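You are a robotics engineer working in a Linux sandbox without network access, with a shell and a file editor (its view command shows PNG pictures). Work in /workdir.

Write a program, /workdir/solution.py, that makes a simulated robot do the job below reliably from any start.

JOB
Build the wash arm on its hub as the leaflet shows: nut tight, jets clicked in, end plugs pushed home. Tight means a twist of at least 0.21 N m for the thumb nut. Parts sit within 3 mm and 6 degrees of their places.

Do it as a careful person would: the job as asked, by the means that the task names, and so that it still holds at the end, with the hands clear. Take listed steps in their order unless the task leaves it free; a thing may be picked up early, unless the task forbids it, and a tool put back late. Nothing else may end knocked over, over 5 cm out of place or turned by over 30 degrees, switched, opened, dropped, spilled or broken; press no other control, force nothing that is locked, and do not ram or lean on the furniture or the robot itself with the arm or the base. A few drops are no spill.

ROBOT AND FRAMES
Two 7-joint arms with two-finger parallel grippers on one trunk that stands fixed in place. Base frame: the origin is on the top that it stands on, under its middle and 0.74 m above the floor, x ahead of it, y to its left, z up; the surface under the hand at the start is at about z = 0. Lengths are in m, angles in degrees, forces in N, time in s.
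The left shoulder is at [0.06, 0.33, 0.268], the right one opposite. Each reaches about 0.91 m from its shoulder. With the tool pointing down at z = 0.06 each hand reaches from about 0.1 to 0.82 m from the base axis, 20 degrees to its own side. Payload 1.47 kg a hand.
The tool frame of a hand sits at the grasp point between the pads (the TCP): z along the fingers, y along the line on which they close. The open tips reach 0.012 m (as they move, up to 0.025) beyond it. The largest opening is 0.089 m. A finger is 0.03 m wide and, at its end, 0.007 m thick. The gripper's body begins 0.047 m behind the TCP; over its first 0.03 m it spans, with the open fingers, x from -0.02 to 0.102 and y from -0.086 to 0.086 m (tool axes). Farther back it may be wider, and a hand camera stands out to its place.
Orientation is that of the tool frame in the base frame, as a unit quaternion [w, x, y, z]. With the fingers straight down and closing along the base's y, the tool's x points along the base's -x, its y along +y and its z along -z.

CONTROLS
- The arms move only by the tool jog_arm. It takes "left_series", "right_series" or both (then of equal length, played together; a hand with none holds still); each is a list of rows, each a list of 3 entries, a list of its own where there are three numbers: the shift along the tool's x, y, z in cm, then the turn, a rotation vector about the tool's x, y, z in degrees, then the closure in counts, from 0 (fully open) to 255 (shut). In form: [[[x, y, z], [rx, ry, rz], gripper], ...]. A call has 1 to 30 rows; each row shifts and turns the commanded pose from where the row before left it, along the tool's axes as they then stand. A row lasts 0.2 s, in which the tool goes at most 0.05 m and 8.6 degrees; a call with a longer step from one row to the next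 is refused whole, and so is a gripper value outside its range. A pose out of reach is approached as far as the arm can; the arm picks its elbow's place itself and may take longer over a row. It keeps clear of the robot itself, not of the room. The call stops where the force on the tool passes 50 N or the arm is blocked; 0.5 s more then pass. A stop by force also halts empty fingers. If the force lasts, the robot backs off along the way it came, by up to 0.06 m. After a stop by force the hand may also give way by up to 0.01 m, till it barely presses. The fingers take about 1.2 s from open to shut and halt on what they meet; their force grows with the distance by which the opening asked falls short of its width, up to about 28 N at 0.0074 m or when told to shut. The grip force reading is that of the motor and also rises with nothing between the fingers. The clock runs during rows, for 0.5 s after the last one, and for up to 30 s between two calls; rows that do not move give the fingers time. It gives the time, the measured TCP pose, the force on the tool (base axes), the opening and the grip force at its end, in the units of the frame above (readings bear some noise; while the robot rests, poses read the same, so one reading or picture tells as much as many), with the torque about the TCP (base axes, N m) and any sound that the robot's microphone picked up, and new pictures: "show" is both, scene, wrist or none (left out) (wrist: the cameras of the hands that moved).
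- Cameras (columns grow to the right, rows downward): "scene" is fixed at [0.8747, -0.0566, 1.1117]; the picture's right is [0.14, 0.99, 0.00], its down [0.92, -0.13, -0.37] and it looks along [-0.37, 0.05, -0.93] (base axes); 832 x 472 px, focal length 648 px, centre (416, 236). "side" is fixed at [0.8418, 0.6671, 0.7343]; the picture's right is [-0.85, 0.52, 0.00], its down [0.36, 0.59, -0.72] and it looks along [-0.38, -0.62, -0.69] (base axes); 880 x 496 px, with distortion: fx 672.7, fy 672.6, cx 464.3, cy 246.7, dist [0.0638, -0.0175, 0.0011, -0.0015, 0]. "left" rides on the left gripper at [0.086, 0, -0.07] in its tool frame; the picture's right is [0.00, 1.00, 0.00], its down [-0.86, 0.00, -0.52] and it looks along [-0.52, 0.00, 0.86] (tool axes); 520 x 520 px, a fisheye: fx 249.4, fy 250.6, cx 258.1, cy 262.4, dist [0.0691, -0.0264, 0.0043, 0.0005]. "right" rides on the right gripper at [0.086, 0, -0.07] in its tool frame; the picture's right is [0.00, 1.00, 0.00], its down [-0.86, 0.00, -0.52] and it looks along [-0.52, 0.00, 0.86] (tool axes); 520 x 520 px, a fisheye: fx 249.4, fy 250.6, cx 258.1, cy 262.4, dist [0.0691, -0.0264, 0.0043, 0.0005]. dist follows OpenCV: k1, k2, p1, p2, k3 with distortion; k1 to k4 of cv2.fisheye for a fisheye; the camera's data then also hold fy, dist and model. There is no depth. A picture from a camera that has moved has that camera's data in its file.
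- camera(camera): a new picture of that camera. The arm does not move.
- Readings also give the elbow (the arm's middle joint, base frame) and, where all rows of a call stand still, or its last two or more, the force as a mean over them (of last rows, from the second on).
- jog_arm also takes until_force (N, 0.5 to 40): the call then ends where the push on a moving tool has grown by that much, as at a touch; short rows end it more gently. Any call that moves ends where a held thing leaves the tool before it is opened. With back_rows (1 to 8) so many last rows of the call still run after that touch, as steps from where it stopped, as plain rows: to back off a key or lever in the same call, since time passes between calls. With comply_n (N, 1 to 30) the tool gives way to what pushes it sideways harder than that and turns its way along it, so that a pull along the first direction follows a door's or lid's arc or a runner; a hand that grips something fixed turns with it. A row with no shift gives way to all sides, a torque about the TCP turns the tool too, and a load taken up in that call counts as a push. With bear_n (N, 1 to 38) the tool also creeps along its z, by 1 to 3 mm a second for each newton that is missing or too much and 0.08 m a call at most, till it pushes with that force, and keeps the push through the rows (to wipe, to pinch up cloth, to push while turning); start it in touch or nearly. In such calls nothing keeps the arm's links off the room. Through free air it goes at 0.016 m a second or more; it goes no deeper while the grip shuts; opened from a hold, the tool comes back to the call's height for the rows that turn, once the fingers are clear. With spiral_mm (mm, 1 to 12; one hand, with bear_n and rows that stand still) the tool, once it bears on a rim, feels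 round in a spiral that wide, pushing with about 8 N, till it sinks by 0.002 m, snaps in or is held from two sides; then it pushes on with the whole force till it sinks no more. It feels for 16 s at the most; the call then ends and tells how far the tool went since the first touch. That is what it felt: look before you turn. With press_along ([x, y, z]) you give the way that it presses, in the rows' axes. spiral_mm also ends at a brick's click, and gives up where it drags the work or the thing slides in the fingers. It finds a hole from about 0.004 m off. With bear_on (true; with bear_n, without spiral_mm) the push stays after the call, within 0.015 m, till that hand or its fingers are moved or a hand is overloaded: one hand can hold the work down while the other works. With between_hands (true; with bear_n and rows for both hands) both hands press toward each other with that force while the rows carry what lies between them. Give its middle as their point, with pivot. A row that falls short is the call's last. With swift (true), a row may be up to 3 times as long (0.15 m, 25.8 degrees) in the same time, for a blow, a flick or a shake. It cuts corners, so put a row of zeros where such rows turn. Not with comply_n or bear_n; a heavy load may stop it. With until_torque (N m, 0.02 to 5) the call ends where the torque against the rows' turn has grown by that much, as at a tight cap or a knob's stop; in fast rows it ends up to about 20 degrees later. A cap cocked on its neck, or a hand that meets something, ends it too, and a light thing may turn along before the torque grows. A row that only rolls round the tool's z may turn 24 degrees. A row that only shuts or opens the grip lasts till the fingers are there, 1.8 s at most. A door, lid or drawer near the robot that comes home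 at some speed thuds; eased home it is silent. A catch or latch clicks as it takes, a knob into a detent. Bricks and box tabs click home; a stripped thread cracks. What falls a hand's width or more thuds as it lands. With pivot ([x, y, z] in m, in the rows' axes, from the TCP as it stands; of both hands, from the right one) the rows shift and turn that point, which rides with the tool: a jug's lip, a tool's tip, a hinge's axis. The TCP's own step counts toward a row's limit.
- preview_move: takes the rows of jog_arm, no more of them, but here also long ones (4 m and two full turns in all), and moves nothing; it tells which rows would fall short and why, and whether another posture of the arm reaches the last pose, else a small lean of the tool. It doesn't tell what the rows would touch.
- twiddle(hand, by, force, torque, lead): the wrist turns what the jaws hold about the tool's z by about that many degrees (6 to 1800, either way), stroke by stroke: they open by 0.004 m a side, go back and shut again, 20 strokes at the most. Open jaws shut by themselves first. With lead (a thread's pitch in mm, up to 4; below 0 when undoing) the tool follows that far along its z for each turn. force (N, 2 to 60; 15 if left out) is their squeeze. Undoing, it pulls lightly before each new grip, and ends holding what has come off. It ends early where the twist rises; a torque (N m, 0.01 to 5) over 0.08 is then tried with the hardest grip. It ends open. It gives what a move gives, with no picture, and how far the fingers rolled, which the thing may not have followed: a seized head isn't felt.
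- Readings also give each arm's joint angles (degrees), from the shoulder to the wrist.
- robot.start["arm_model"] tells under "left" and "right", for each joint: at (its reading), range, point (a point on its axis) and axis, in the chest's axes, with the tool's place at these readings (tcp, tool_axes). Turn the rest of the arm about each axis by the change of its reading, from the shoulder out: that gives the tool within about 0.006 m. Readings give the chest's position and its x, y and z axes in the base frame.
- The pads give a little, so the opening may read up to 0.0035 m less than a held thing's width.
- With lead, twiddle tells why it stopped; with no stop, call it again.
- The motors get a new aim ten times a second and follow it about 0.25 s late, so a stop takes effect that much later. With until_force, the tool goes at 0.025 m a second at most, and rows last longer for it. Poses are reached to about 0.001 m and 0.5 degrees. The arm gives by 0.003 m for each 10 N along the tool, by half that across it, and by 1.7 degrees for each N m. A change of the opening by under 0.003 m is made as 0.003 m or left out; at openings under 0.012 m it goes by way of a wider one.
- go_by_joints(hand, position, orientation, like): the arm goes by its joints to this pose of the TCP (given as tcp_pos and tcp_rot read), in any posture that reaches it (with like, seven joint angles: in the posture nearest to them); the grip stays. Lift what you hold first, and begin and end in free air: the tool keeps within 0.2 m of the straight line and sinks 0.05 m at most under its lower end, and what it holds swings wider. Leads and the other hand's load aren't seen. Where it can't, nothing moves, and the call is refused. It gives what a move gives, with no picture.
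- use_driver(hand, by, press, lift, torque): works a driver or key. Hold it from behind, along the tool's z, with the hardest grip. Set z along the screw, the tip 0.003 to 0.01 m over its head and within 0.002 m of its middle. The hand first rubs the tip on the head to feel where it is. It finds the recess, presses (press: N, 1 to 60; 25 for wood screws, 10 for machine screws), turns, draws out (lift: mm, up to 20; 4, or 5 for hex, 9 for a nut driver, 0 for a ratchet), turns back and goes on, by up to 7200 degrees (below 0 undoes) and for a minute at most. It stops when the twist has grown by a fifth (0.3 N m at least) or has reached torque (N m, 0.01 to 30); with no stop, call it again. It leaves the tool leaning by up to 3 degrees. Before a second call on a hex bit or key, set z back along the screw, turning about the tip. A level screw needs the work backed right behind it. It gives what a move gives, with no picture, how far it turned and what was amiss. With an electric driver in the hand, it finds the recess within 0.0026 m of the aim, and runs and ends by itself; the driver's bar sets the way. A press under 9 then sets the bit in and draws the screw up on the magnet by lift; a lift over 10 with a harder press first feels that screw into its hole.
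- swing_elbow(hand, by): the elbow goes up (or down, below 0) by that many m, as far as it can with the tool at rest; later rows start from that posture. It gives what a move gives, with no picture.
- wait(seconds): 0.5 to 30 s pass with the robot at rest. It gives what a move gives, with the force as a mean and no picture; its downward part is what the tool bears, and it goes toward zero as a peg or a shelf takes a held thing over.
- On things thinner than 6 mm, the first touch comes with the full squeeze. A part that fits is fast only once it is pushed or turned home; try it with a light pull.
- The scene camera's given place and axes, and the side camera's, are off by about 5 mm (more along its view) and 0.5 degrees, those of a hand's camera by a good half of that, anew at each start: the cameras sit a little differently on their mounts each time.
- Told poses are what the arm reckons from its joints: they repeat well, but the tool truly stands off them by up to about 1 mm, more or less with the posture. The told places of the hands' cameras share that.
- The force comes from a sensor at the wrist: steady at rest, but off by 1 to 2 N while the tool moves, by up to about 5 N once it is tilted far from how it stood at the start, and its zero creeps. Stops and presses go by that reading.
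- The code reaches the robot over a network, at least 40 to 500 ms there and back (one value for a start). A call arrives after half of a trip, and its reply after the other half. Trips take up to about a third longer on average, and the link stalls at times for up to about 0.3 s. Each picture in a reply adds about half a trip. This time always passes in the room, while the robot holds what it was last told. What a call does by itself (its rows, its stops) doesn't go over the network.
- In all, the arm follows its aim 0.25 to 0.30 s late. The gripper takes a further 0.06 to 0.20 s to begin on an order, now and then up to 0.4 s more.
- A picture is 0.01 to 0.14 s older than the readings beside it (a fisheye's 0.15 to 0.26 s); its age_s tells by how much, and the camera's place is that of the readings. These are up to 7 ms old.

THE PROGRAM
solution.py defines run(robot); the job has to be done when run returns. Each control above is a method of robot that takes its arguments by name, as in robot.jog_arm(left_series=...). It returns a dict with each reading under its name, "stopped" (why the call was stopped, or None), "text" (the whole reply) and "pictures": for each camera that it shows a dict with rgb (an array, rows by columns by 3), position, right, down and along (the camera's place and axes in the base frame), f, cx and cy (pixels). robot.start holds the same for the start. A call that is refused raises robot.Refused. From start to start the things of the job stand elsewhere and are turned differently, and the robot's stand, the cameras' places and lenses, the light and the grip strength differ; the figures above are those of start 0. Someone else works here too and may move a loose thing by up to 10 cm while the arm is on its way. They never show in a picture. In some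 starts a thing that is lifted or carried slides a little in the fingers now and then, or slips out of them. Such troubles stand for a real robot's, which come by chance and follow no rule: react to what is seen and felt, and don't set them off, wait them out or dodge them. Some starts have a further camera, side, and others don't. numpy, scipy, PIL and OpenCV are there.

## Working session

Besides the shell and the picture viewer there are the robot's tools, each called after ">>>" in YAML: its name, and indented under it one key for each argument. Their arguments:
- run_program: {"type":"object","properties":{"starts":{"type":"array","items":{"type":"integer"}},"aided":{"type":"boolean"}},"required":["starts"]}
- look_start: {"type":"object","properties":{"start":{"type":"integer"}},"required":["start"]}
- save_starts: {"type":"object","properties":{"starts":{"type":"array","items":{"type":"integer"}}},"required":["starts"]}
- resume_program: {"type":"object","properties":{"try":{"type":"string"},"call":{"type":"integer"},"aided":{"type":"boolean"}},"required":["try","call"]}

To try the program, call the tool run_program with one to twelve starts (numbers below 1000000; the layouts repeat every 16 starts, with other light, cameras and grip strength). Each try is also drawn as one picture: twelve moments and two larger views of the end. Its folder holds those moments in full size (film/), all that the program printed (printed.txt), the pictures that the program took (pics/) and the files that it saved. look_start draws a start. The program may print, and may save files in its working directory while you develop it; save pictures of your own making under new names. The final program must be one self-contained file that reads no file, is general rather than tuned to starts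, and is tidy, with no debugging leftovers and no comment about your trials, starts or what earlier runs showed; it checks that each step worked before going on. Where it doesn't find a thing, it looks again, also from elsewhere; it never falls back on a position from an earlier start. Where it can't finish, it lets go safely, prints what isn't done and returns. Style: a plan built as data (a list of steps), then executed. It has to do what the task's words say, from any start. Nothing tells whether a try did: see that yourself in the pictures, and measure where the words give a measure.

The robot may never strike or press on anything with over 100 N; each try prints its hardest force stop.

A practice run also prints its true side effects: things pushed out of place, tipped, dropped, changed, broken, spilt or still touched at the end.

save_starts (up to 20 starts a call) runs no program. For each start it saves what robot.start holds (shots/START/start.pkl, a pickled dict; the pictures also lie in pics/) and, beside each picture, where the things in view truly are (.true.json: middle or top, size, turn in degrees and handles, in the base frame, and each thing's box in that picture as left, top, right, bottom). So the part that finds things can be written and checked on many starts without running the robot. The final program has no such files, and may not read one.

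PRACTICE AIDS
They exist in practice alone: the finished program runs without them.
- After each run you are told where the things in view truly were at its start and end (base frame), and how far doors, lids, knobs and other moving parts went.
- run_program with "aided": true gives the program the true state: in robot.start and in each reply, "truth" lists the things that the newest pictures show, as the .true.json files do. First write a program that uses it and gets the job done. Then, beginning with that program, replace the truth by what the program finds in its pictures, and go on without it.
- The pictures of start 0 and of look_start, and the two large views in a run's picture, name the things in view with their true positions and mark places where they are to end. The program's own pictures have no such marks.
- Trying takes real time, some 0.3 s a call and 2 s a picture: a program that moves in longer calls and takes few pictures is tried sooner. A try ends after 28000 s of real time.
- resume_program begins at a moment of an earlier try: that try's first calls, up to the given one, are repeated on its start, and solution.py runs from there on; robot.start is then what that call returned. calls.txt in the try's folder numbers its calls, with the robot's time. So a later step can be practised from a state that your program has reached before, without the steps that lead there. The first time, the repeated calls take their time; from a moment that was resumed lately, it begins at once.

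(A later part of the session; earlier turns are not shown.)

```bash
cd /workdir; cat src/75_planning.py
```

```text
# ---------------------------------------------------------------- planning grips and ways

LEAST_GAP = 0.8 * MM
BODY_GAP = 8 * MM
CARRY_HEIGHT = 0.115
LONGEST_DROP = 0.012
FAIR_COST = 6.0
NUT_WIDTH, TUBE_WIDTH, BOSS_WIDTH = 0.032, 0.030, 0.042

# The band along a part's axis that the pads may take and half its thickness across (mm), and the
# angles between the fingers and that axis with which the part can be seated.
GRIPS = {
    "ring": (-4.5, 4.5, 11, (0,)),
    "spacer": (-4, 4, 11, (0,)),
    "nut": (-2.5, 8.5, 11, (0, 30, 60, 90)),
    "arm": (-8, 16, 11, (0,)),
    "plug": (7, 21, 10.5, (-90, 90, -60, 60)),
    **dict.fromkeys(JETS, (-3, 6, 8, (0, 90, 84))),
}
ANY_LEAN = (0, 90, -90, 30, -30, 60, -60, 120, -120, 150, -150, 180)


@dataclass(eq=False)
class Route:
    """How a hand gets to a tool pose: by its joints to a lookout, then to a hover pose, then straight in."""
    tool: np.ndarray
    back: np.ndarray
    width: float
    opening: float
    load: Thing
    room: float
    cost: float
    hand: Hand = None
    lookout: np.ndarray = None
    posture: np.ndarray = None
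    end_posture: np.ndarray = None

    @property
    def hover(self):
        return moved(self.tool, self.back)

    def resembles(self, other):
        return other is not None and self.hand is other.hand and all(apart(self.hover, other.hover) < (0.025, 17))


def cheapest(routes):
    return min(filter(None, routes), key=lambda route: route.cost, default=None)


def is_fair(route, care=1.0):
    return bool(route and route.cost * care < FAIR_COST)


def rise_needed(tool, opening, load):
    """How far a hand must rise to travel over the things on the table."""
    return CARRY_HEIGHT - min(thing.points()[:, 2].min() for thing in gripper(tool, opening) + carried(tool, load))


def free_way(obstacles, tool, back, width, load=None):
    """The straight way in to a tool pose, with the fingers as wide as there is room for; else None."""
    def gap(share, opening):
        return clearance(gripper(moved(tool, share * back), opening)[:1], obstacles, 4 * MM)

    if tool[2, 2] > 0.05 or gap(0, width) < LEAST_GAP or clearance(gripper(tool, width)[1:], obstacles, 0.01) < BODY_GAP:
        return None
    ways = []
    for play in (7 * MM, 4 * MM, 2 * MM) if width else (0,):
        opening = width + 2 * play
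        room = min(gap(share, opening) for share in (0.1, 0.4, 1)) if gap(0, opening) > LEAST_GAP else 0
        if room > LEAST_GAP:
            least = min(room, play or room)
            ways.append(Route(tool, back, width, opening, load, least, 0.4 * (4 - least / MM)))
        if room > 3 * MM:
            break
    return cheapest(ways)


def link_gap(balls, obstacles):
    return np.min([obstacle.distance(balls).min(-1) for obstacle in obstacles], axis=0) - LINK_RADIUS


def shoulder_gaps(bench, linkage, postures):
    """The gaps to the leaflet of the shoulder as it turns to each posture, and of the upper arm over it."""
    leaflet = [TABLE] + bench.known("leaflet")
    beside = [link_gap(linkage.shoulder_balls(PARKED + share * (postures - PARKED))[:, :1], leaflet) for share in (0.4, 0.7, 1)]
    return np.min(beside, axis=0), link_gap(linkage.shoulder_balls(postures)[:, 1:], leaflet) - 0.012


def follow(bench, way, obstacles, roll):
    """The way with the best lookout and postures for its hand, which also has to roll at its end; else None."""
    hand, linkage = way.hand, way.hand.linkage

    def trails_along(trails, start, end, jump=0.5):
        for pose in between(start, end, 0.05, 25):
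            if len(trails):
                postures, reached = linkage.solve(pose, trails[:, -1])
                reached &= np.abs(postures - trails[:, -1])[:, :6].max(1) < jump
                trails = np.concatenate([trails, postures[:, None]], 1)[reached]
        return trails

    rolled = way.tool @ turn(Z, roll)
    trails = linkage.postures(rolled)[:, None]
    trails = trails_along(trails_along(trails, rolled, way.tool, 0.2), way.tool, way.hover)
    rise = max(0.05, rise_needed(way.hover, way.opening, way.load))
    routes = []
    for side, back in ((1, 1), (-1, 1), (0, 0.4)):
        lookout = moved(way.hover, level(way.tool[:3, :3] @ (-0.05 * back, 0.05 * side, -rise * back)) + rise * Z)
        whole = trails_along(trails, way.hover, lookout)
        if not len(whole) or clearance(gripper(lookout, way.opening) + carried(lookout, way.load), obstacles) < 0.015:
            continue
        postures = whole.reshape(-1, 7)
        gaps = link_gap(linkage.balls(postures), obstacles)
        beside, over = shoulder_gaps(bench, linkage, postures)
        costs = linkage.strain(postures) + ramp(gaps, 0.03, 0) + 8 * ramp(beside, 0.008, -0.03) + 5 * ramp(over, 0.015, -0.005)
        costs[(gaps < 0.005) | (over < -0.008) | (beside < -0.03)] = np.inf
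        costs = costs.reshape(len(whole), -1).max(1) + 0.25 * np.abs(whole[:, -1] - hand.posture).max(1) + (side == 0)
        if costs.min() < np.inf:
            trail = whole[costs.argmin()]
            routes.append(replace(way, cost=way.cost + costs.min(), lookout=lookout, posture=trail[-1], end_posture=trail[0]))
    return cheapest(routes)


def reach(bench, hand, ways, beside=None, roll=0.0):
    """The best route for a hand along one of the ways; it keeps to the route that it is on, if it can."""
    other = bench.other(hand)
    posture = beside.end_posture if beside else other.posture if other.route else PARKED
    obstacles, ways, route = bench.obstacles(), [replace(way, hand=hand) for way in ways if way], None
    roomy, bare = (bench.robot_parts(other, posture, link) for link in ("link with berth", "link"))
    for way in ways:
        way.cost += bench.failures(way) - 2 * way.resembles(hand.route)
    for way in sorted(ways, key=lambda way: way.cost):
        robot_parts = bare if way.resembles(hand.route) else roomy
        if (not route or way.cost + 0.4 < route.cost) and clearance(gripper(way.tool, way.opening), robot_parts) > 0.02:
            route = cheapest([route, follow(bench, way, obstacles + robot_parts, roll)])
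    return route


def alike(kind, pose, step=20):
    """The poses in which a part of this kind looks the same."""
    return [pose @ turn(Z, spin) for spin in range(0, 360, 180 if kind in ("plug", "arm") else step)]


def tidied(part):
    """The part's pose without the small errors of a fit; for a round part with its y axis level."""
    pose = part.pose @ turn(X, 180) if part.kind in ("ring", "spacer") and tilt(part.pose) > 90 else part.pose
    if part.kind == "arm":
        return pose
    lean = wrap(tilt(pose), 90)
    square = flat(part.place, heading(pose[:3, 2]) * (6 < tilt(pose) < 174)) @ turn(Y, tilt(pose) - lean * (abs(lean) <= 6))
    spin = heading((inverse(square) @ pose)[:3, 0]) * (part.kind == "plug")
    return square @ turn(Z, spin - wrap(spin, 90) * (abs(wrap(spin, 90)) < 6))


def holds(kind, leans):
    """Poses of the finger tips in a part's own frame, the surest grips first."""
    low, high, thickness, _ = GRIPS[kind]
    band = np.linspace(low - high, high - low, 9) / 2
    for lean in leans:
        sine, cosine = np.sin(np.radians(lean)), np.cos(np.radians(lean))
        deepest = (band[-1] - 1.4) * abs(cosine) + (thickness - 1.4) * abs(sine)
        options = []
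        for aside, bite in product((0, -5, 5, -9, 9, -11.3), deepest * np.array((1, 0.6, 0.3) if lean else (1,))):
            cover = ramp(np.minimum(15 - np.abs(aside + band * sine), bite + band * cosine), -1, 3).mean()
            tips = downward((low + high) / 2 * MM * Z, 0, lean) @ shift(-aside * MM, 0, bite * MM)
            options += [(cover + 0.01 * (bite - abs(aside)), tips)] * int(cover > 0.6)
        yield from (tips for _, tips in sorted(options, key=lambda option: -option[0]))


def grip_way(obstacles, part, tips):
    """The way to take a part between the fingers, with their tips at the given pose."""
    across = apply(inverse(tips), part.points())[:, 1]
    width = np.ptp(across)
    tool = tips @ shift(0, across.min() + width / 2, -tip_reach(width))
    return free_way(obstacles, tool, -0.035 * tool[:3, 2], width)


def square_grips(bench, part, tip_poses, quarter=0):
    """For each way of holding the part squarely, the free ways to take it so."""
    obstacles, part = bench.obstacles(part), part.at(tidied(part))
    for tips in tip_poses:
        poses = [pose for pose in alike(part.kind, part.pose @ turn(Z, quarter)) if abs(pose[2, 1]) < 0.6]
        ways = filter(None, (grip_way(obstacles, part, pose @ tips) for pose in poses))
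        yield [replace(way, cost=way.cost + 4 * abs(way.tool[2, 1])) for way in ways]


def rough_grips(bench, part):
    """The free ways to pinch a part from above, however it lies: good enough to move it clear."""
    obstacles, part = bench.obstacles(part), part.at(tidied(part))
    depth = max(part.place[2] - 6 * MM, ground(part.place, bench.supports()) + 1.5 * MM)
    for aside in (0, 6, -6, 10, -10, 13, -13):
        tips = [downward(level(part.place) + depth * Z, yaw) @ shift(aside * MM) for yaw in range(0, 360, 15)]
        ways = filter(None, (grip_way(obstacles, part, pose) for pose in tips))
        yield [replace(way, cost=way.cost + (way.width - 0.016) / 0.01) for way in ways]


def plan_transfer(bench, part, grips, onward):
    """The route to take a part in the first roomy grip for which onward(hand, load) finds a route too."""
    routes = []
    for ways in filter(None, grips):
        for hand in sorted(bench.hands, key=lambda hand: not hand.route):
            further = onward(hand, part.at(inverse(ways[0].tool) @ tidied(part)))
            route = further and reach(bench, hand, ways)
            if route and route.resembles(hand.route):
                return route
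            if route:
                routes.append(replace(route, cost=route.cost + further.cost + 0.1 * len(routes)))
        if len(routes) > 4 or routes and cheapest(routes).room > 3 * MM:
            break
    return cheapest(routes)


def overhang(arm, parts):
    """How far the wash arm hangs over the room that a hand needs at any of the parts, from 0 to 1."""
    return max((ramp(arm.distance(level(part.place) + arm.place * Z), 0.1, 0.02) for part in parts), default=0.0)


def seat_poses(bench, seat):
    """The poses in which a part may rest in its seat; the wash arm may point anywhere."""
    return alike("hub" if seat is ARM else seat.kind, bench.seated(seat).pose, 15 if seat.kind in JETS else 20)


def plan_seating(bench, hand, load, seat, short=0.0):
    """The route that brings a held part to its seat, or to so far short of it."""
    obstacles, ways = bench.obstacles(), []
    for pose in seat_poses(bench, seat):
        tool = pose @ shift(z=short) @ inverse(load.pose)
        if clearance([load.at(pose)], [thing for thing in bench.surroundings() if thing.kind in KEEP_OUT]) > 5 * MM:
            way = free_way(obstacles, tool, (seat.free - seat.loose - short + 0.012) * pose[:3, 2], load_width(load), load)
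            hindrance = seat is ARM and overhang(load.at(pose), bench.known(*SMALL_PARTS))
            ways.append(way and replace(way, cost=way.cost + 2 * hindrance))
    route = reach(bench, hand, ways)
    if route and seat in PLUG_SEATS and not (bench.other(hand).route or plan_steadying(bench, seat, route)):
        return None
    return route


def load_width(load):
    return np.ptp(load.points()[:, 1])


def seating_holds(kind):
    """The holds that leave a part free to go into its seat."""
    low, _, _, leans = GRIPS[kind]
    corners = [FINGER_HALF_WIDTH * X, -FINGER_HALF_WIDTH * X]
    return [tips for tips in holds(kind, leans) if apply(tips, corners)[:, 2].min() > (low - 8 * (kind == "nut")) * MM]


def lies_handily(bench, part):
    """Whether a hand can well take a part in a hold that suits its seat, wherever that is."""
    if sum(length(origin(route.tool) - part.place) < 0.04 for route in bench.failed_routes) > 1 and part.kind != "arm":
        return False
    return any(reach(bench, hand, [way for way in ways if way.room > 2 * LEAST_GAP])
               for ways in square_grips(bench, part, seating_holds(part.kind)) for hand in bench.hands)


def plan_fetch(bench, part, seat):
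    """The route to take a part so that the same hand can seat it."""
    return plan_transfer(bench, part, square_grips(bench, part, seating_holds(part.kind)),
                         lambda hand, load: plan_seating(bench, hand, load, seat))


def can_fetch(bench, part, seat, care):
    """Whether a part can be taken and seated; with care up to 1, also at a fair cost and with the wash arm a little astray."""
    route = plan_fetch(bench, part, seat)
    if not is_fair(route, care):
        return False
    load = part.at(inverse(route.tool) @ tidied(part))
    return all(plan_seating(bench.swung(degrees * care), route.hand, load, seat) for degrees in (-5, 5))


def free_spots(bench, near):
    """The roomiest places in easy reach on the table between the large things, the nearer the better."""
    outline = np.vstack([thing.points() for thing in bench.known("board", "rest", "tray") + [bench.hub]])
    hull = cv2.convexHull(outline[:, :2].astype(np.float32))
    places = np.array([place for place in level(near) + grid(0.44, 0.02) if cv2.pointPolygonTest(hull, place[:2], True) > 0.04])
    things = bench.things + bench.assembly()
    room = np.min([thing.distance(places + height * Z) - 0.08 * (thing.kind in ("tray", "leaflet"))
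                   for thing in things for height in (0.005, 0.055)], axis=0)
    stretch = np.min([length(places - level(hand.linkage.shoulder)) for hand in bench.hands], axis=0)
    merit = np.minimum(room, 0.07) - 0.1 * length(places - level(near)) - 0.5 * np.maximum(np.abs(stretch - 0.47) - 0.1, 0)
    for route in bench.failed_routes:
        merit -= 0.02 * (length(places - level(origin(route.tool))) < 0.06)
    for _ in range(3):
        spot = places[merit.argmax()]
        merit[length(places - spot) < 0.08] = -np.inf
        yield spot


def plan_laying(bench, hand, load, near):
    """The route to lay a held part on a free spot, at its handy tilt and with room to take it again."""
    obstacles, lean, spin = bench.obstacles(), handy_tilt(load), heading(load.pose[1, :3]) - 90
    for spot in free_spots(bench, near):
        ways = []
        for yaw, half in product(range(0, 360, 30), (0, 180) if lean % 180 else (0,)):
            part = load.at(flat(spot, yaw) @ turn(Y, lean) @ turn(Z, half - spin))
            part = part.at(moved(part.pose, -part.points()[:, 2].min() * Z))
            tool = part.pose @ inverse(load.pose)
            drop = max(MM, 2 * MM - gripper(tool, load_width(load))[0].points()[:, 2].min())
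            if drop < LONGEST_DROP and clearance([part], obstacles[1:]) > 0.01:
                way = free_way(obstacles, moved(tool, drop * Z), 0.03 * Z, load_width(load), load)
                room = clearance(gripper(downward(spot + 0.026 * Z, yaw) @ shift(0.012), 0.03), obstacles[1:])
                ways.append(way and replace(way, cost=way.cost + 3 * ramp(room, 0.03, 0.01)))
        route = reach(bench, hand, ways)
        if route:
            return route
    return None


def handy_tilt(load):
    """The tilt at which to lay a held part down so that it is easier to seat."""
    if load.kind == "plug":
        return 180 if abs(load.pose[1, 0]) > 0.7 else 90
    return 90 if load.kind in JETS else 0


def plan_regrip(bench, part):
    """The route to take a part so that it can be laid down more handily."""
    quarters = (0, 90) if part.kind == "plug" else (0,)
    grips = (ways for quarter in quarters for ways in square_grips(bench, part, holds(part.kind, ANY_LEAN), quarter))
    return plan_transfer(bench, part, grips, lambda hand, load: plan_laying(bench, hand, load, part.place))


def plan_meeting(bench, hand, load):
    """The route for a hand to point at the other one, high in front of the trunk."""
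    side = np.sign(hand.linkage.shoulder[1])
    tool = downward(np.array((0.45, 0.045 * side, 0.25)), -90 * side, 90)
    return reach(bench, hand, [free_way(bench.obstacles(), tool, -0.03 * tool[:3, 2], NUT_WIDTH, load)])


def plan_by_collar(bench, nut):
    """The route to take an upturned nut by its collar, which leaves its head free for the other hand."""
    ways = [replace(way, opening=NUT_WIDTH - 5 * MM) for way in next(square_grips(bench, nut, [shift(z=-4.2 * MM)]))]
    return plan_transfer(bench, nut, [ways], partial(plan_meeting, bench))


def plan_setting_aside(bench, hand, load, near):
    """The route to set a held part on a free spot just as it is held, with the fingers down."""
    drop = max(load.points()[:, 2].max(), tip_reach(load_width(load)) + MM) + MM
    obstacles = bench.obstacles()
    for spot in free_spots(bench, near):
        tools = [downward(spot + drop * Z, yaw) for yaw in range(0, 360, 30)]
        route = reach(bench, hand, [free_way(obstacles, tool, 0.03 * Z, load_width(load), load) for tool in tools
                                    if clearance(carried(tool, load), obstacles[1:]) > 5 * MM])
        if route:
            return route
    return None


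def plan_pinch(bench, part):
    """The route to take a part anyhow so that it can be set aside."""
    return plan_transfer(bench, part, rough_grips(bench, part), lambda hand, load: plan_setting_aside(bench, hand, load, part.place))


def plan_from_above(bench, tips, width, without=None, roll=0.0):
    """The route for either hand to a place for its finger tips, with the fingers down."""
    tools = [downward(tips + tip_reach(width) * Z, heading(bench.hub.pose[:3, 0]) + yaw) for yaw in range(0, 360, 180 if roll else 30)]
    ways = [free_way(bench.obstacles(without), tool, (0.06 if roll else 0.025) * Z, width) for tool in tools]
    return cheapest(reach(bench, hand, ways, roll=roll) for hand in bench.hands)


def swings_freely(bench, degrees):
    sweep = [bench.swung(angle).seated(seat) for angle in np.linspace(0, degrees, 24)[1:] for seat in [ARM] + PLUG_SEATS
             if seat in bench.short]
    return clearance(sweep, bench.known("leaflet") + [thing for thing in bench.surroundings() if thing.kind == "tray"]) > 5 * MM


def plan_swing(bench, degrees):
    """The route to take the wash arm by its boss and turn it."""
    return plan_from_above(bench, bench.seated(ARM).place - 6 * MM * Z, BOSS_WIDTH, ARM, -degrees)


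def plan_steadying(bench, seat, beside):
    """The route to take the wash arm by its sides, beside the hand that brings a plug to this seat."""
    inward, obstacles, ways = -bench.seated(seat).pose[:3, 2], bench.obstacles(ARM), []
    for distance, yaw, lean in product((0.11, 0.06, 0.15), (0, 180), (0, 20, -20, 40, 60)):
        tips = downward(bench.seated(ARM).place + distance * inward, heading(inward) + yaw, lean) @ shift(z=9 * MM)
        way = free_way(obstacles, tips @ shift(z=-tip_reach(TUBE_WIDTH)), 0.045 * Z, TUBE_WIDTH)
        ways.append(way and replace(way, cost=abs(lean) / 40 + 5 * abs(distance - 0.11)))
    return reach(bench, bench.other(beside.hand), ways, beside)


def plan_end_push(bench, hand, seat, beside=None):
    """The route to set the shut fingers against the plug in a seat."""
    pose = bench.seated(seat).pose
    outward, face = pose[:3, 2], apply(pose, 20.5 * MM * Z)
    obstacles, ways = bench.obstacles(), []
    for side, slant in product((1, -1), (0, 20, 35, 50, 60, 70)):
        corner = downward(face + 2 * MM * outward - 8 * MM * (slant == 0) * Z, heading(-side * outward), side * slant)
        way = free_way(obstacles, corner @ shift(-side * FINGER_HALF_WIDTH, 0, -tip_reach(0)), 0.025 * outward, 0)
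        ways.append(way and replace(way, cost=slant / 40))
    return reach(bench, hand, ways, beside)


def plan_both_pushes(bench):
    """The route for one hand against the first plug, such that the other hand gets to the second."""
    routes = [plan_end_push(bench, hand, PLUG_SEATS[0]) for hand in bench.hands]
    pairs = [(route, plan_end_push(bench, bench.other(route.hand), PLUG_SEATS[1], route)) for route in routes if route]
    return cheapest(replace(route, cost=route.cost + other.cost) for route, other in pairs if other)


def plan_joint_path(bench, hand, goal):
    """Postures that lead a hand to the goal posture clear of everything, leaning back where it has to."""
    obstacles = bench.obstacles() + bench.robot_parts(bench.other(hand), bench.other(hand).posture)

    def gap(posture):
        tool = hand.linkage.forward(posture[None])[0][0]
        return min(clearance(gripper(tool, hand.opening) + carried(tool, hand.load), obstacles, 0.015),
                   link_gap(hand.linkage.balls(posture[None]), obstacles)[0] + 0.005)

    def brushing(legs):
        over = shoulder_gaps(bench, hand.linkage, np.vstack([samples(*leg) for leg in legs]))[1]
        return round(max(5 * MM - over.min(), 0) / (4 * MM))

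    def samples(first, last):
        return np.linspace(first, last, int(np.degrees(np.abs((last - first) * (1, 1, 1, 1, 0.6, 0.6, 0.3)).max()) / 2.5) + 2)

    def waypoints(first, last):
        """So many that the tool neither strays far from a straight line nor tips a load much between two."""
        tools = hand.linkage.forward(samples(first, last))[0]
        twists = np.array([twist_between(*pair) for pair in zip(tools, tools[1:])])
        moves = max(length(twists[:, :3]).sum() / 0.45, np.degrees(length(twists[:, 3:5]).sum()) / 50 * bool(hand.load))
        return np.linspace(first, last, int(moves) + 2)[1:]

    start = hand.posture
    needed = min(gap(start), gap(goal)) - 4 * MM
    lifts = [np.radians(degrees) * np.array([0, -1, 0, -0.5, 0, 1.5, 0]) for degrees in (6, 12, 24)]
    detours = [[]] + [vias for lift in lifts for vias in ([(start + goal) / 2 + lift], [start + lift, goal + lift])] + [[PARKED]]
    detours += [[start + lifts[1], PARKED, goal + lifts[1]], [np.r_[goal[0], start[1:]] + lifts[1]], [np.r_[start[0], goal[1:]] + lifts[1]]]
    paths = [[start, *(np.clip(via, hand.linkage.lower, hand.linkage.upper) for via in vias), goal] for vias in detours]
    for legs in sorted((list(zip(corners, corners[1:])) for corners in paths), key=brushing):
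        if all(gap(posture) > needed for leg in legs for posture in samples(*leg)[1:]):
            return [posture for leg in legs for posture in waypoints(*leg)]
    raise Refusal(f"the {hand.side} hand has no free way")
```

```bash
cd /workdir; cat src/85_skills.py src/90_plan.py
```

```text
# ---------------------------------------------------------------- handling the parts

NUT_TORQUE, NUT_LEAD = 0.33, 1.25


def close_on(hand, name):
    """Goes to the end of the hand's route and shuts the fingers on what is there."""
    if hand.feel(hand.route.tool, 4) > 3 * MM:
        raise Setback(f"the fingers met something on their way to the {name}")
    hand.open_to(0)
    if hand.opening < 5 * MM:
        raise Setback(f"the fingers missed the {name}")


def take(bench, part, plan):
    """Picks a loose part up by the route that plan gives, and gives the hand."""
    hand = approach(bench, plan, lambda hand, views: sight_part(bench, part, views))
    hand.taking_route = hand.route
    close_on(hand, part.kind)
    held = inverse(hand.pose) @ tidied(part)
    bench.things.remove(part)
    hand.load = part.at(moved(held, -held[1, 3] * Y))
    leave(hand)
    return hand


def release(hand):
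    """Lets go, draws back, and gives the views from there and from the route's lookout."""
    lookout = hand.route.lookout
    hand.open_to(max(hand.route.opening, hand.opening + 4 * MM))
    close = hand.look(drawn_back(hand))
    leave(hand)
    return [close, hand.look(lookout)]


def lay_down(bench, route):
    hand = start_on(bench, route)
    hand.settle(route.hover)
    hand.feel(moved(route.tool, -3 * MM * Z), 3)
    part = carried(hand.pose, hand.load)[0]
    bench.last_seen[part.kind] = part.place
    bench.things.append(part)
    sight_part(bench, part, release(hand))


def pass_over(bench, giver):
    """Passes a nut that is held by its collar to the other hand, which takes its head; gives that hand."""
    taker = bench.other(giver)
    for hand in (giver, taker):
        start_on(bench, plan_meeting(bench, hand, hand.load))
        hand.move(hand.route.hover)
        hand.settle(hand.route.tool)
    taker.feel(giver.pose @ shift(giver.load.place[0], 0, 2 * tip_reach(NUT_WIDTH) + 3.5 * MM) @ turn(X, 180), 4)
    taker.open_to(0)
    if abs(taker.opening - NUT_WIDTH) > 4 * MM:
        raise Setback("the other hand missed the nut")
    taker.load = carried(inverse(taker.pose) @ giver.pose, giver.load)[0]
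    giver.open_to(giver.route.opening)
    for hand in (giver, taker):
        leave(hand)
    return taker


def regrip(bench, part):
    """Lays an awkward part on a free spot: more handily if it can be held squarely, else as it comes."""
    def doubt(route):
        return bench.failures(route) + (not is_fair(route)) / 2 if route else np.inf

    squarely = doubt(plan_regrip(bench, part)) <= doubt(plan_pinch(bench, part))
    hand = take(bench, part, partial(plan_regrip if squarely else plan_pinch, bench, part))
    bench.failed_routes.append(hand.taking_route)
    lay_down(bench, (plan_laying if squarely else plan_setting_aside)(bench, hand, hand.load, part.place))


def swing(bench, degrees):
    hand = approach(bench, lambda: plan_swing(bench, degrees), lambda hand, views: sight_hub(bench, views))
    close_on(hand, "boss")
    hand.move(turned(hand.aim, Z, degrees))
    bench.hub = bench.swung(degrees).hub
    hand.open_to(hand.route.opening)
    leave(hand)


def swing_until(bench, feasible):
    """Turns the wash arm on its hub by the least angle that makes something feasible; False if none does."""
    if ARM not in bench.short:
        return False
    works = lru_cache(None)(lambda degrees: bool(feasible(bench.swung(degrees))))
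    for margin, degrees in product((10, 0), sorted(range(-180, 181, 10), key=abs)[1:]):
        if all(works((degrees + error) % 360) for error in (0, -margin, margin)) and swings_freely(bench, degrees):
            strokes = 1 if plan_swing(bench, 1.1 * degrees) else 2
            for _ in range(strokes):
                swing(bench, degrees / strokes)
            return True
    return False


def covers(bench, part):
    """Whether the wash arm hangs nearer over a part than it has to."""
    along, across, _ = np.abs(apply(inverse(bench.hub.pose), part.place))
    return overhang(bench.seated(ARM), [part]) > 0.25 and across < 2 * along


def fetch(bench, seat):
    """Takes a part for the seat so that it can be seated, and gives the hand."""
    seen_closely = []
    for care in (1, 1, 1, 1, 0.6, 0.6, 0, 0):
        parts = sorted(bench.known(seat.kind) or seek(bench, seat.kind), key=lambda part: -tilt(tidied(part)))
        handy = [part for part in parts if lies_handily(bench, part)]
        for part in handy:
            if can_fetch(bench, part, seat, care):
                hand = take(bench, part, lambda: plan_fetch(bench, part, seat))
                if abs(hand.opening - hand.taking_route.width) > 4 * MM:
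                    raise Setback(f"the {part.kind} sits askew in the fingers")
                hand.load.pose = pointed(hand.load.pose, unit(hand.load.pose[:3, 2] * (1, 0, 1)))
                return hand
        if parts[0] not in seen_closely:
            seen_closely.append(parts[0])
            sight_part(bench, parts[0], views_of(bench, parts[0].place, 0.07))
        elif seat is NUT and tilt(parts[0].pose) > 135 and plan_by_collar(bench, parts[0]):
            hand = pass_over(bench, take(bench, parts[0], lambda: plan_by_collar(bench, parts[0])))
            if plan_seating(bench, hand, hand.load, seat):
                return hand
            lay_down(bench, plan_laying(bench, hand, hand.load, origin(hand.pose)))
        elif handy:
            if not swing_until(bench, lambda swung: is_fair(plan_fetch(swung, handy[0], seat), care)):
                regrip(bench, handy[0])
        elif not (covers(bench, parts[0]) and swing_until(bench, lambda swung: not covers(swung, parts[0]))):
            regrip(bench, parts[0])
    raise Setback(f"the {seat.kind} cannot be taken the right way")


def next_try(offsets, misses):
    """Of the offsets from where the mouth was seen, the index of the likeliest one after these misses."""
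    chances = np.exp(-length(offsets) / (1.0 * MM))
    for miss in misses:
        chances *= 1 - 0.98 * np.exp(-(length(offsets - miss) / (0.9 * MM)) ** 2)
    return chances.argmax()


def entry_to(bench, hand, seat):
    """The tool pose at which the held part meets the mouth of its seat."""
    held = hand.pose @ hand.load.pose
    goal = min(seat_poses(bench, seat), key=lambda pose: apart(pose, held)[1])
    return goal @ shift(z=seat.mouth - seat.loose) @ inverse(hand.load.pose)


def lower_in(bench, hand, seat):
    """Lowers the held part into its seat as far as it goes lightly.

    Where it meets the rim, it is lifted and tried close by. At a shallow seat the first try is
    on the rim on purpose, so that sinking in can be told from the play of the parts.
    """
    def probe(reach, force):
        hand.feel(moved(entry, -(rim + reach) * Z), force)
        return seen[2] - hand.pose[2, 3] - rim

    sink, play = seat.mouth - seat.loose, 0.5 * MM + 0.02 * abs(seat.pose[0, 3])
    misses, seen, touch = [], np.zeros(3), None
    for _ in range(18):
        entry = entry_to(bench, hand, seat)
        misses, seen = misses * int(length(level(origin(entry) - seen)) < 1.5 * MM), origin(entry)
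        offsets = (hand.snapped(seen + grid(4 * MM, 0.5 * MM)) - seen) * (1, 1, 0)
        on_purpose, rim = (seat.rim, 0.0) if touch is None else (False, seen[2] - touch)
        misses.append(bench.hub.pose[:3, :3] @ seat.rim if on_purpose else offsets[next_try(offsets, misses)])
        entry = moved(entry, misses[-1])
        hand.move(moved(entry, max(3 * MM, hand.aim[2, 3] - seen[2]) * Z))
        depth = probe(12 * MM, 3) if on_purpose else probe(5 * MM, 8)
        if depth > 2 * MM and not on_purpose:
            depth = probe(sink + 6 * MM, 10)
        if depth > sink + 4 * MM:
            raise Lost(f"the {seat.name} meets nothing at its place")
        if depth > max(sink / 2, sink - 6 * MM) and not on_purpose:
            bench.short[seat] = seat.loose
            return
        touch, surprise = hand.pose[2, 3] if seat.rim else None, rim + depth - play
        sight_seat(bench, seat, hand.look(moved(entry, (5 * MM - min(surprise, 0)) * Z)))
        if MM < abs(surprise) < 10 * MM:
            hand.load.pose = moved(hand.load.pose, surprise * hand.load.pose[:3, 2])
        sight_load(hand, felt=True)
    raise Setback(f"the {seat.name} does not go in")


def feed_in(bench, hand, seat):
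    """Feels the held plug into the tube and pushes it on until it holds."""
    for aside, up in ((0, 0), (0, 0), (3, 1), (-3, -1)):
        entry, outward = entry_to(bench, hand, seat), bench.seated(seat).pose[:3, 2]
        hand.move(moved(entry, (5 * outward + aside * np.cross(Z, outward) + up * Z) * MM))
        hand.tare()
        hand.jog([hand.aim] * 10, may_stop=True, bear_n=16, spiral_mm=4, press_along=(-outward @ hand.aim[:3, :3]).tolist())
        depth = (origin(entry) - origin(hand.pose)) @ outward
        ease_off([hand])
        if depth > 5 * MM:
            bench.short[seat] = max(seat.loose, seat.mouth - depth)
            return
        sight_seat(bench, seat, hand.look(moved(entry, 0.012 * outward)))
        sight_load(hand)
    raise Setback(f"the {seat.name} does not go in")


def seat_part(bench, hand, seat):
    """Brings the held part to its seat and leaves it there; gives the views on drawing back.

    For a plug the other hand holds the wash arm still meanwhile.
    """
    def plan():
        return plan_seating(bench, hand, hand.load, seat, 2 * MM)

    def refresh(hand, views):
        sight_hub(bench, views)
        sight_seat(bench, seat, views[-1])
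        sight_load(hand)
        bench.last_seen[seat.kind] = origin(hand.pose)

    helper = None
    if seat in PLUG_SEATS:
        start_on(bench, plan())
        helper = approach(bench, lambda: plan_steadying(bench, seat, hand.route), lambda hand, views: sight_hub(bench, views))
        close_on(helper, "wash arm")
    approach(bench, plan, refresh)
    (feed_in if helper else lower_in)(bench, hand, seat)
    if seat is ARM:
        place_hub(bench, carried(hand.pose, hand.load)[0])
    views = release(hand)
    if helper:
        helper.open_to(helper.route.opening)
        leave(helper)
    sight_hub(bench, views)
    return views


def fit_part(bench, seat):
    """Fetches a part, sets it in its seat and makes sure that it sits there."""
    confirm(bench, seat, [] if seat in bench.short else seat_part(bench, fetch(bench, seat), seat))


def tighten(bench, seat):
    """Runs the nut down and twists it tight; if it binds before it is down, it is run back for a new start."""
    def refresh(hand, views):
        sight_hub(bench, views)
        sight_seat(bench, seat, views[-1])

    def comes_tight(degrees):
        reply = hand.call("twiddle", may_stop=True, hand=hand.side, by=degrees, force=25, torque=NUT_TORQUE,
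                          lead=float(np.copysign(NUT_LEAD, degrees)))
        run_down = np.copysign(reply["fingers rolled"], degrees) / 360 * NUT_LEAD * MM
        bench.short[seat] = np.clip(bench.short[seat] - run_down, 0.1 * MM, seat.loose)
        return "torque asked" in (reply["stopped"] or "")

    hand = approach(bench, lambda: plan_from_above(bench, bench.seated(seat).place - 3 * MM * Z, NUT_WIDTH, seat), refresh)
    if hand.feel(hand.route.tool, 4) > 3 * MM:
        raise Setback("the fingers met something on their way to the nut")
    tight = any(comes_tight(1080) for _ in range(4))
    if tight and bench.short[seat] > 2.5 * MM:
        comes_tight(-round((seat.loose - bench.short[seat]) / (NUT_LEAD * MM) * 360) - 180)
        raise Setback("the nut binds before it is down")
    confirm(bench, seat, release(hand))
    if not tight:
        raise Setback("the nut does not come tight")
    bench.short[seat] = 0.0


def click_in(bench, seat):
    """Presses a jet down with the shut fingers, leaning toward the hub so that the hub does not tip."""
    hand = approach(bench, lambda: plan_from_above(bench, bench.seated(seat).place + 13 * MM * Z, 0),
                    lambda hand, views: sight_hub(bench, views))
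    hand.tare()
    if not 2 * MM < hand.feel(moved(hand.route.tool, -12 * MM * Z), 4) < 18 * MM:
        leave(hand)
        confirm(bench, seat, [])
        raise Setback(f"the fingers did not meet the {seat.name}")
    if not press(hand, unit(1.8 * level(bench.hub.place - bench.seated(seat).place) - Z), 0.018):
        raise Setback(f"the {seat.name} gave way without a click")
    bench.short[seat] = 0.0


def touch_end(bench, seat, plan):
    """Sets a hand's shut fingers against the plug in a seat, and gives the hand."""
    hand = approach(bench, plan, lambda hand, views: sight_hub(bench, views))
    hand.tare()
    hand.feel(moved(hand.route.tool, -7 * MM * bench.seated(seat).pose[:3, 2]), 2.5)
    return hand


def push_plugs_home(bench, *seats):
    """Squeezes the wash arm lengthwise between both hands, one on each plug."""
    for care in (1, 0):
        if is_fair(plan_both_pushes(bench), care) or swing_until(bench, lambda swung: is_fair(plan_both_pushes(swung), care)):
            break
    first = touch_end(bench, seats[0], lambda: plan_both_pushes(bench))
    touch_end(bench, seats[1], lambda: plan_end_push(bench, bench.other(first), seats[1]))
    if not squeeze(*bench.hands, sum(map(bench.short.get, seats)) + 0.03):
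        look_along(bench)
        raise Setback("the push met no firm stop")
    bench.short.update(dict.fromkeys(seats, 0.0))


def look_along(bench):
    """Looks along the wash arm for every part that can be seen on it."""
    for hand in bench.hands:
        leave(hand)
    for side in (0, 1):
        views = views_of(bench, bench.seated(JET_SEATS[2 + side]).place, 0.15)
        sight_hub(bench, views)
        for seat in [NUT] + (JET_SEATS + PLUG_SEATS)[side::2]:
            confirm(bench, seat, views)


def inspect(bench):
    look_along(bench)
    if any(map(bench.short.get, PLUG_SEATS)):
        raise Setback("an end plug still stands out")


def let_go(bench):
    """Frees both hands from whatever they are at, and lays down what they hold."""
    for hand in bench.hands:
        if hand.route:
            bench.failed_routes.append(hand.route)
            if not hand.load:
                hand.open_to(hand.route.opening)
    for hand in bench.hands:
        leave(hand)
    for hand in bench.hands:
        if hand.load:
            aside = hand.load.kind != "arm" and plan_setting_aside(bench, hand, hand.load, origin(hand.pose))
            lay_down(bench, aside or hand.taking_route)


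# ---------------------------------------------------------------- the plan

@dataclass(eq=False)
class Step:
    """One step of the job; it is done while its seats are filled and, if it says so, home."""
    name: str
    action: callable
    seats: tuple = ()
    home: bool = False

    def holds_on(self, bench):
        return all(seat in bench.short and not (self.home and bench.short[seat]) for seat in self.seats)


PLAN = [
    Step("check the hand cameras", get_ready),
    Step("find the hub and the parts", survey),
    *(Step(f"fit the {seat.name}", fit_part, (seat,)) for seat in (RING, ARM, SPACER, NUT)),
    Step("tighten the thumb nut", tighten, (NUT,), home=True),
    *(Step(f"fit the {seat.name}", fit_part, (seat,)) for seat in JET_SEATS),
    *(Step(f"click in the {seat.name}", click_in, (seat,), home=True) for seat in JET_SEATS),
    *(Step(f"fit the {seat.name}", fit_part, (seat,)) for seat in PLUG_SEATS),
    Step("push both end plugs home", push_plugs_home, tuple(PLUG_SEATS), home=True),
    Step("look the wash arm over", inspect),
    Step("draw the hands clear", park),
]
TRIES_PER_STEP = 8


def attempt(name, action, *arguments):
    """Carries an action out, and gives the setback that it met, if any."""
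    try:
        action(*arguments)
    except Setback as setback:
        print(f"Could not {name}: {setback}.")
        return setback
    return None


def carry_out(bench, step, look_first):
    if look_first and bench.hub:
        survey(bench)
    step.action(bench, *step.seats)
    for hand in bench.hands:
        leave(hand)


def run(robot):
    bench, finished, setbacks = Bench(robot), set(), Counter()
    lost = False
    while left := [step for step in PLAN if step not in finished or not step.holds_on(bench)]:
        step = left[0]
        if setbacks[step] == TRIES_PER_STEP:
            attempt("draw the hands clear", park, bench)
            print("Not done:", "; ".join(step.name for step in left[:-1]))
            return
        setback = attempt(step.name, carry_out, bench, step, lost)
        if setback:
            finished.discard(step)
            setbacks[step] += 1
            all(attempt("let go", let_go, bench) for _ in range(3))
        else:
            finished.add(step)
        lost = isinstance(setback, Lost) or setback and setbacks[step] % 3 == 0
    print("The wash arm is built.")
```

```bash
cd /workdir; cat src/80_looking.py; cat tmp/v.py
```

```text
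# ---------------------------------------------------------------- getting about

def drawn_back(hand):
    """Where a hand gets to when it is drawn straight back to the start of its route."""
    back = unit(hand.route.back)
    return moved(hand.aim, max(0, (origin(hand.route.hover) - origin(hand.aim)) @ back) * back)


def leave(hand):
    """Draws a hand back along its route and lifts it to travelling height."""
    clear = drawn_back(hand) if hand.route else hand.aim
    hand.route = None
    rise = rise_needed(clear, hand.opening, hand.load)
    poses = between(hand.aim, clear, 0.012, 8) * int(apart(hand.aim, clear)[0] > MM)
    poses += between(clear, moved(clear, rise * Z), 0.025, 8) * int(rise > 3 * MM)
    if poses:
        hand.jog(poses)


def go(bench, hand, posture):
    leave(hand)
    if np.abs(posture - hand.posture).max() > 0.1:
        for waypoint in plan_joint_path(bench, hand, posture):
            hand.go_by_joints(waypoint)


def make_way(bench, hand):
    """Parks a hand; if it is hemmed in, the other one goes first."""
    try:
        go(bench, hand, PARKED)
    except Refusal:
        go(bench, bench.other(hand), PARKED)
        go(bench, hand, PARKED)


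def park(bench):
    for hand in bench.hands:
        make_way(bench, hand)


def start_on(bench, route):
    """Brings a hand to the lookout of a route; the other hand makes way unless it is at work."""
    if not route:
        raise Setback("no hand can get there")
    hand, other = route.hand, bench.other(route.hand)
    if not other.route:
        make_way(bench, other)
    leave(hand)
    if not hand.load:
        hand.open_to(route.opening)
    bench.failed_routes.append(route)
    go(bench, hand, route.posture)
    hand.route = bench.failed_routes.pop()
    return hand


def approach(bench, plan, refresh):
    """Brings a hand to the hover pose of a planned route, looking and planning anew on the way."""
    route = plan()
    for _ in range(4):
        hand, views = start_on(bench, route), []
        for stage in ("lookout", "hover"):
            views.append(hand.look(getattr(route, stage)))
            refresh(hand, views)
            route = plan()
            if not hand.route.resembles(route):
                break
            hand.route = route
        else:
            if not hand.load:
                hand.open_to(route.opening)
            hand.settle(route.hover)
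            return hand
        leave(hand)
    raise Setback("things do not stay where they were seen")


# ---------------------------------------------------------------- keeping track of things

# The height of each large thing's origin, and the middles of the strips of the table where it may stand.
LARGE_THINGS = {"leaflet": (0.136, (0.2,)), "tray": (0, (0.25,)), "board": (0, (0.35, 0.6)), "rest": (0, (0.35, 0.6)),
                "hub": (0, (0.35, 0.6)), "arm": (0.025, (0.35, 0.6))}
GOOD_FIT, LEAST_FIT = 0.5, 0.3
FAINTNESS = 0.22  # What a ground of its own colour may take from the score of a part.


def look_round(hand):
    """Views from high over the table, with the camera on three sides; they also calibrate its mount."""
    yaw = -22 * np.sign(hand.linkage.shoulder[1])
    place = level(hand.linkage.shoulder) + 0.38 * toward(yaw) + 0.38 * Z
    hand.open_to(FULL_OPENING)
    views, pictures = [], []
    for roll in (-60, 0, 60):
        postures = hand.linkage.postures(downward(place, yaw + roll))
        hand.go_by_joints(postures[hand.linkage.strain(postures).argmin()])
        views.append(hand.look(hand.aim))
        pictures.append(hand.picture)
    mount = calibrate_mount(pictures)[0]
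    for view in views:
        view.pose = view.pose @ inverse(hand.mount) @ mount
    hand.mount, hand.overviews = mount, views
    hand.go_by_joints(PARKED)
    return views


def get_ready(bench):
    for hand in sorted(bench.hands, key=lambda hand: hand.pose[1, 3] * hand.linkage.shoulder[1]):
        if hand.pose[2, 3] < 0.34:
            hand.move(moved(hand.aim, (0.34 - hand.pose[2, 3]) * Z))
        look_round(hand)


def search_table(kind, views):
    """The best match for a large thing anywhere on the table."""
    height, strips = LARGE_THINGS[kind]
    matches = []
    for y, x in product(sorted(np.arange(-0.875, 0.7, 0.25), key=abs), strips):
        matches.append(search(kind, np.array((x, y, height)), 0.13, views))
        if is_sure(matches[-1], 0.45):
            break
    return best(matches)


def fixed_view(bench, camera):
    return [View(bench.hands[0].call("camera", bench.hands[0].aim, camera=camera)["pictures"][camera])]


def find_large_things(bench):
    """Finds the large things with one camera after another, now and then beginning with another one."""
    sources = [partial(fixed_view, bench, "scene")] + [partial(look_round, hand) for hand in reversed(bench.hands)]
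    sources += [partial(fixed_view, bench, "side")] * ("side" in bench.robot.start["pictures"])
    first = bench.surveys % 3 == 2
    kinds = [kind for kind in LARGE_THINGS if kind not in ("hub", "arm") or ARM not in bench.short]
    found = {kind: Thing(kind, np.eye(4)) for kind in kinds}
    for take_views in sources[first:] + sources[:first]:
        views = take_views()
        for kind in kinds:
            if not is_sure(found[kind]):
                found[kind] = best([found[kind], search_table(kind, views)])
        if all(map(is_sure, found.values())):
            break
    unseen = [kind for kind in kinds if not is_sure(found[kind]) and kind in ("hub", "arm", "board")]
    if unseen:
        raise Lost("no camera shows the " + " or the ".join(unseen))
    leaflet = search("leaflet", found["leaflet"].place, 0.05, [view for hand in bench.hands for view in hand.overviews])
    if is_sure(leaflet, 0.25):
        found["leaflet"] = leaflet
    if hub := found.pop("hub", None):
        bench.hub = hub.at(frame(bench.hub.pose if bench.hub else np.eye(4), hub.place))
    bench.things = list(found.values())


def find_rotor(bench):
    """Finds the hub with the wash arm on it, by a close look at each place where it may stand."""
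    work, scene = bench.work(), fixed_view(bench, "scene")
    squares = [work.place + (x, y, 0) for x, y in product((-0.1, 0.1), repeat=2)]
    rotor = best(search("rotor", square, 0.11, scene, shape=work.shape) for square in squares)
    foot = best(search("hub", square, 0.11, scene) for square in squares)
    found = replace(work, score=LEAST_FIT)
    for guess in (rotor, work, foot):
        if found.score < GOOD_FIT:
            place_hub(bench, guess)
            views = views_of(bench, guess.place, 0.2)
            place_hub(bench, fit_work(bench, views[:1]))
            found = best([found, fit_work(bench, views)])
    place_hub(bench, found)
    if found.score <= LEAST_FIT:
        raise Lost("no camera shows the hub")


def views_of(bench, place, height=0.11):
    """Two views of a place on the table from a hand over it, from higher up if need be; none if it is out of reach."""
    for rise in (0, 0.06, 0.12):
        tools = [downward(level(place) - 0.03 * toward(yaw) + (height + rise) * Z, yaw) for yaw in range(0, 360, 45)]
        ways = [free_way(bench.obstacles(), tool, 0.03 * Z, FULL_OPENING - 14 * MM) for tool in tools]
        if route := cheapest(reach(bench, hand, ways) for hand in bench.hands):
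            hand = start_on(bench, route)
            views = [hand.look(route.lookout), hand.look(route.hover)]
            leave(hand)
            return views
    return []


def hide_work(bench, views):
    for view in views:
        view.mask(hull for part in bench.assembly()[1:] for hull in part.hulls())


def add_parts(bench, centre, half_size, views, margin=0.0):
    hide_work(bench, views)
    if views:
        bench.things += find_parts(bench.missing(), centre, half_size, views, bench.things + [bench.hub], margin)


def refit(board, views):
    found = fit(board, views, LEVEL_SLACK, reaches=WIDE_REACHES)
    if found.score > GOOD_FIT:
        board.pose = found.pose


def survey(bench):
    """Finds anew all that lies on the table."""
    park(bench)
    find_large_things(bench)
    bench.surveys += 1
    if ARM in bench.short:
        find_rotor(bench)
    if bench.missing():
        board = bench.known("board")[0]
        views = [view for x in (-0.06, 0.06) for view in views_of(bench, apply(board.pose, x * X))]
        board.pose = search("board", board.place, 0.1, views).pose
        refit(board, views)
        add_parts(bench, board.place, 0.24, views)


def seek(bench, kind):
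    """Looks for a part farther and farther from where one was last seen, and for a fainter and fainter one."""
    if kind == "arm":
        raise Lost("the wash arm has to be found again")
    board = bench.known("board")[0]
    near = bench.last_seen.get(kind, board.place)
    across = sorted((board.place[1], bench.hub.place[1]))
    places = [np.array((x, y, 0)) for x in (0.3, 0.45, 0.6) for y in np.arange(across[0] - 0.3, across[1] + 0.3, 0.18)]
    places = [near] + sorted(places, key=lambda place: length(place - near))
    for margin, place in [*product((0, -FAINTNESS / 2), places[:4]), *product((0, -FAINTNESS), places)]:
        add_parts(bench, place, 0.15, views_of(bench, place, 0.13), margin)
        if bench.known(kind):
            return bench.known(kind)
    raise Setback(f"no {kind} is to be seen")


def find_again(bench, part, views):
    """A small part as the views show it, also if it has been moved some way; else None.

    One view alone tells little of how a part is turned, so it is only asked whether the part is still there.
    """
    found = rated(part, charts_of(part, 5 * MM, views), SHIFT_SLACK, bench.supports())
    if len(views) > 1 or not is_sure(found):
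        found = best([replace(found, score=found.score + 0.05 * is_sure(found)), search(part.kind, part.place, 0.012, views, bench.supports())])
    known = [thing for thing in bench.things if thing is not part] + bench.assembly()
    for stale in range(len(views)):
        if not is_sure(found):
            found = best([found] + find_parts({part.kind: 1}, part.place, 0.13, views[stale:], known))
    return found if is_sure(found, -FAINTNESS) else None


def find_arm_again(arm, views):
    guesses = [arm, search("arm", arm.place, 0.11, views)]
    found = best(fit(guess, views, [5 * MM, 5 * MM, MM] + [0.05] * 3, reaches=WIDE_REACHES) for guess in guesses)
    return found if found.score > LEAST_FIT else None


def sight_part(bench, part, views):
    """Updates where a loose part lies, and the boards beside it."""
    bench.last_seen[part.kind] = part.place
    hide_work(bench, views)
    for board in bench.known("board") + [thing for thing in bench.known("tray", "rest") if thing.distance(part.place) < 0.05]:
        refit(board, views)
    found = find_arm_again(part, views) if part.kind == "arm" else find_again(bench, part, views)
    if not found:
        bench.things.remove(part)
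        raise Setback(f"the {part.kind} is not where it was")
    part.pose, part.score = found.pose, found.score


def fit_work(bench, views):
    """The hub with all that is on it, as the views show it; a single view also shows if it was moved far."""
    work = bench.work()
    places, poses = [work.place], [work.pose]
    if len(views) == 1:
        places += [search("hub", work.place + (x, y, 0), 0.06, views).place for x, y in product((-0.055, 0.055), repeat=2)]
        poses += [search("arm", bench.seated(ARM).place, 0.11, views).pose] if ARM in bench.short else []
    near, *others = (fit(work.at(frame(pose, place)), views, LEVEL_SLACK, reaches=WIDE_REACHES) for pose, place in product(poses, places))
    near.score += 0.03
    return best([near] + [found for found in others if views[0].sees(found.place + grid(0.06, 0.03)).mean() > 0.3])


def sight_hub(bench, views):
    """Updates the hub's place and the turn of the wash arm on it."""
    found = fit_work(bench, views)
    if found.score < LEAST_FIT and len(views) > 1:
        found = fit_work(bench, views[-1:])
    if found.score < LEAST_FIT:
        raise Lost("the hub is not where it was")
    place_hub(bench, found)


def place_hub(bench, found):
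    yaw = heading(bench.hub.pose[:3, 0])
    swing = wrap(heading(found.pose[:3, 0]) - yaw, 180) * (found.kind != "hub")
    bench.hub = bench.hub.at(flat(level(found.place), yaw + swing))


def sight_seat(bench, seat, view):
    """Sharpens the hub's place by the edges near the mouth of a seat."""
    mouth = apply(bench.hub.pose @ seat.pose, (seat.mouth + SHAPES[seat.kind].points[:, 2].min()) * Z)
    place_hub(bench, fit(bench.work(), [view], LEVEL_SLACK, focus=mouth))


def sight_load(hand, felt=False):
    """Updates how the held part sits in the fingers.

    One camera cannot tell the distance of a small part, so that is taken to have moved either
    across its axis or, unless its end has just been felt, along it.
    """
    view, load = View(hand.picture, hand.mount), hand.load
    fingers = gripper(np.eye(4), hand.opening)[:1]
    if load.kind == "arm":
        guesses = [load.at(turned(turned(load.pose, Y, lean), Z, yaw)) for lean, yaw in product((0, -6, 6), (0, -4, 4))]
        hand.load = best(fit(guess, [view], [3 * MM, 0.3 * MM, 3 * MM, FIXED, 0.1, 0.1], fingers, WIDE_REACHES) for guess in guesses)
        return
    along = X if abs(load.pose[0, 2]) > 0.7 else Z
    fits = []
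    for way, distances, doubt in ((X + Z - along, (0, -3, 3), 0.0), (along, () if felt else (-6, -3, 3, 6), 0.04)):
        for distance, lean in product(distances, (0, -10, 10)):
            guess = load.at(turned(moved(load.pose, distance * MM * way), Y, lean))
            fits.append(fit(guess, [view], [*(2 * MM * way + 0.1 * MM * Y + FIXED), FIXED, 0.02, FIXED], fingers))
            step = hand.pose[:3, :3] @ (fits[-1].place - load.place)
            fits[-1].score -= doubt + 30 * length(step) + 25 * min(step[2], 0) + 0.006 * apart(fits[-1].pose, load.pose)[1]
    hand.load = best(fits)


def sits_in(bench, seat, views):
    """Whether the views show a part in its seat; of a plug they also tell how far it stands out."""
    part, home = bench.seated(seat), bench.hub.pose @ seat.pose
    guesses = [part.at(home @ shift(z=short)) for short in np.arange(0, seat.mouth, 3 * MM)] if seat in PLUG_SEATS else [part]
    fits = []
    for chart, guess in product(charts_of(part, 5 * MM + seat.mouth * (seat in PLUG_SEATS), views), guesses):
        found = rated(guess, [chart], [MM, MM, 0.3 * MM] + [0.01] * 3, bench.assembly(seat))
        fits += [found] * int(found.score > 0.7 * LEAST_SCORE[part.kind] and apart(found.pose, guess.pose)[0] < 3.5 * MM)
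    if fits and seat in PLUG_SEATS:
        short = apply(inverse(home), best(fits).place)[2]
        bench.short[seat] = short if short > seat.loose else min(bench.short[seat], seat.loose)
    return bool(fits)


def confirm(bench, seat, views):
    """Makes sure that a part sits in its seat, with a second look if the first leaves a doubt."""
    if not sits_in(bench, seat, views):
        views = views_of(bench, bench.seated(seat).place, 0.13)
        sight_hub(bench, views)
        if not sits_in(bench, seat, views):
            bench.last_seen[seat.kind] = bench.seated(seat).place
            del bench.short[seat]
            raise Setback(f"the {seat.name} does not sit in its place")


src=open('/workdir/dev/t_plan.py').read().split("if __name__")[0]; exec(src)
b=lbench('029_start95',579)
for h in b.hands: put(h,PARKED)
b.hub=b.hub.at(flat(np.array((.405,-.488,0)),-68)); print(b.known('leaflet')[0].place,{s.name[:6]:round(v,3) for s,v in b.short.items() if v})
p=b.known('plug')[0]; p.pose=flat(np.array((.53,-.63,.0105)),-150)@turn(Y,90)
seat=PLUG_SEATS[1]
print(lies_handily(b,p))
for d in range(-180,181,20):
    w=b.swung(d); r=plan_fetch(w,p,seat)
    print(d,D(r),swings_freely(b,d),f"{clearance(w.assembly(),b.known('leaflet'),.2)/MM:.0f}",end=' | ')
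print([s[:2] for s in free_spots(b,p.place)])
```

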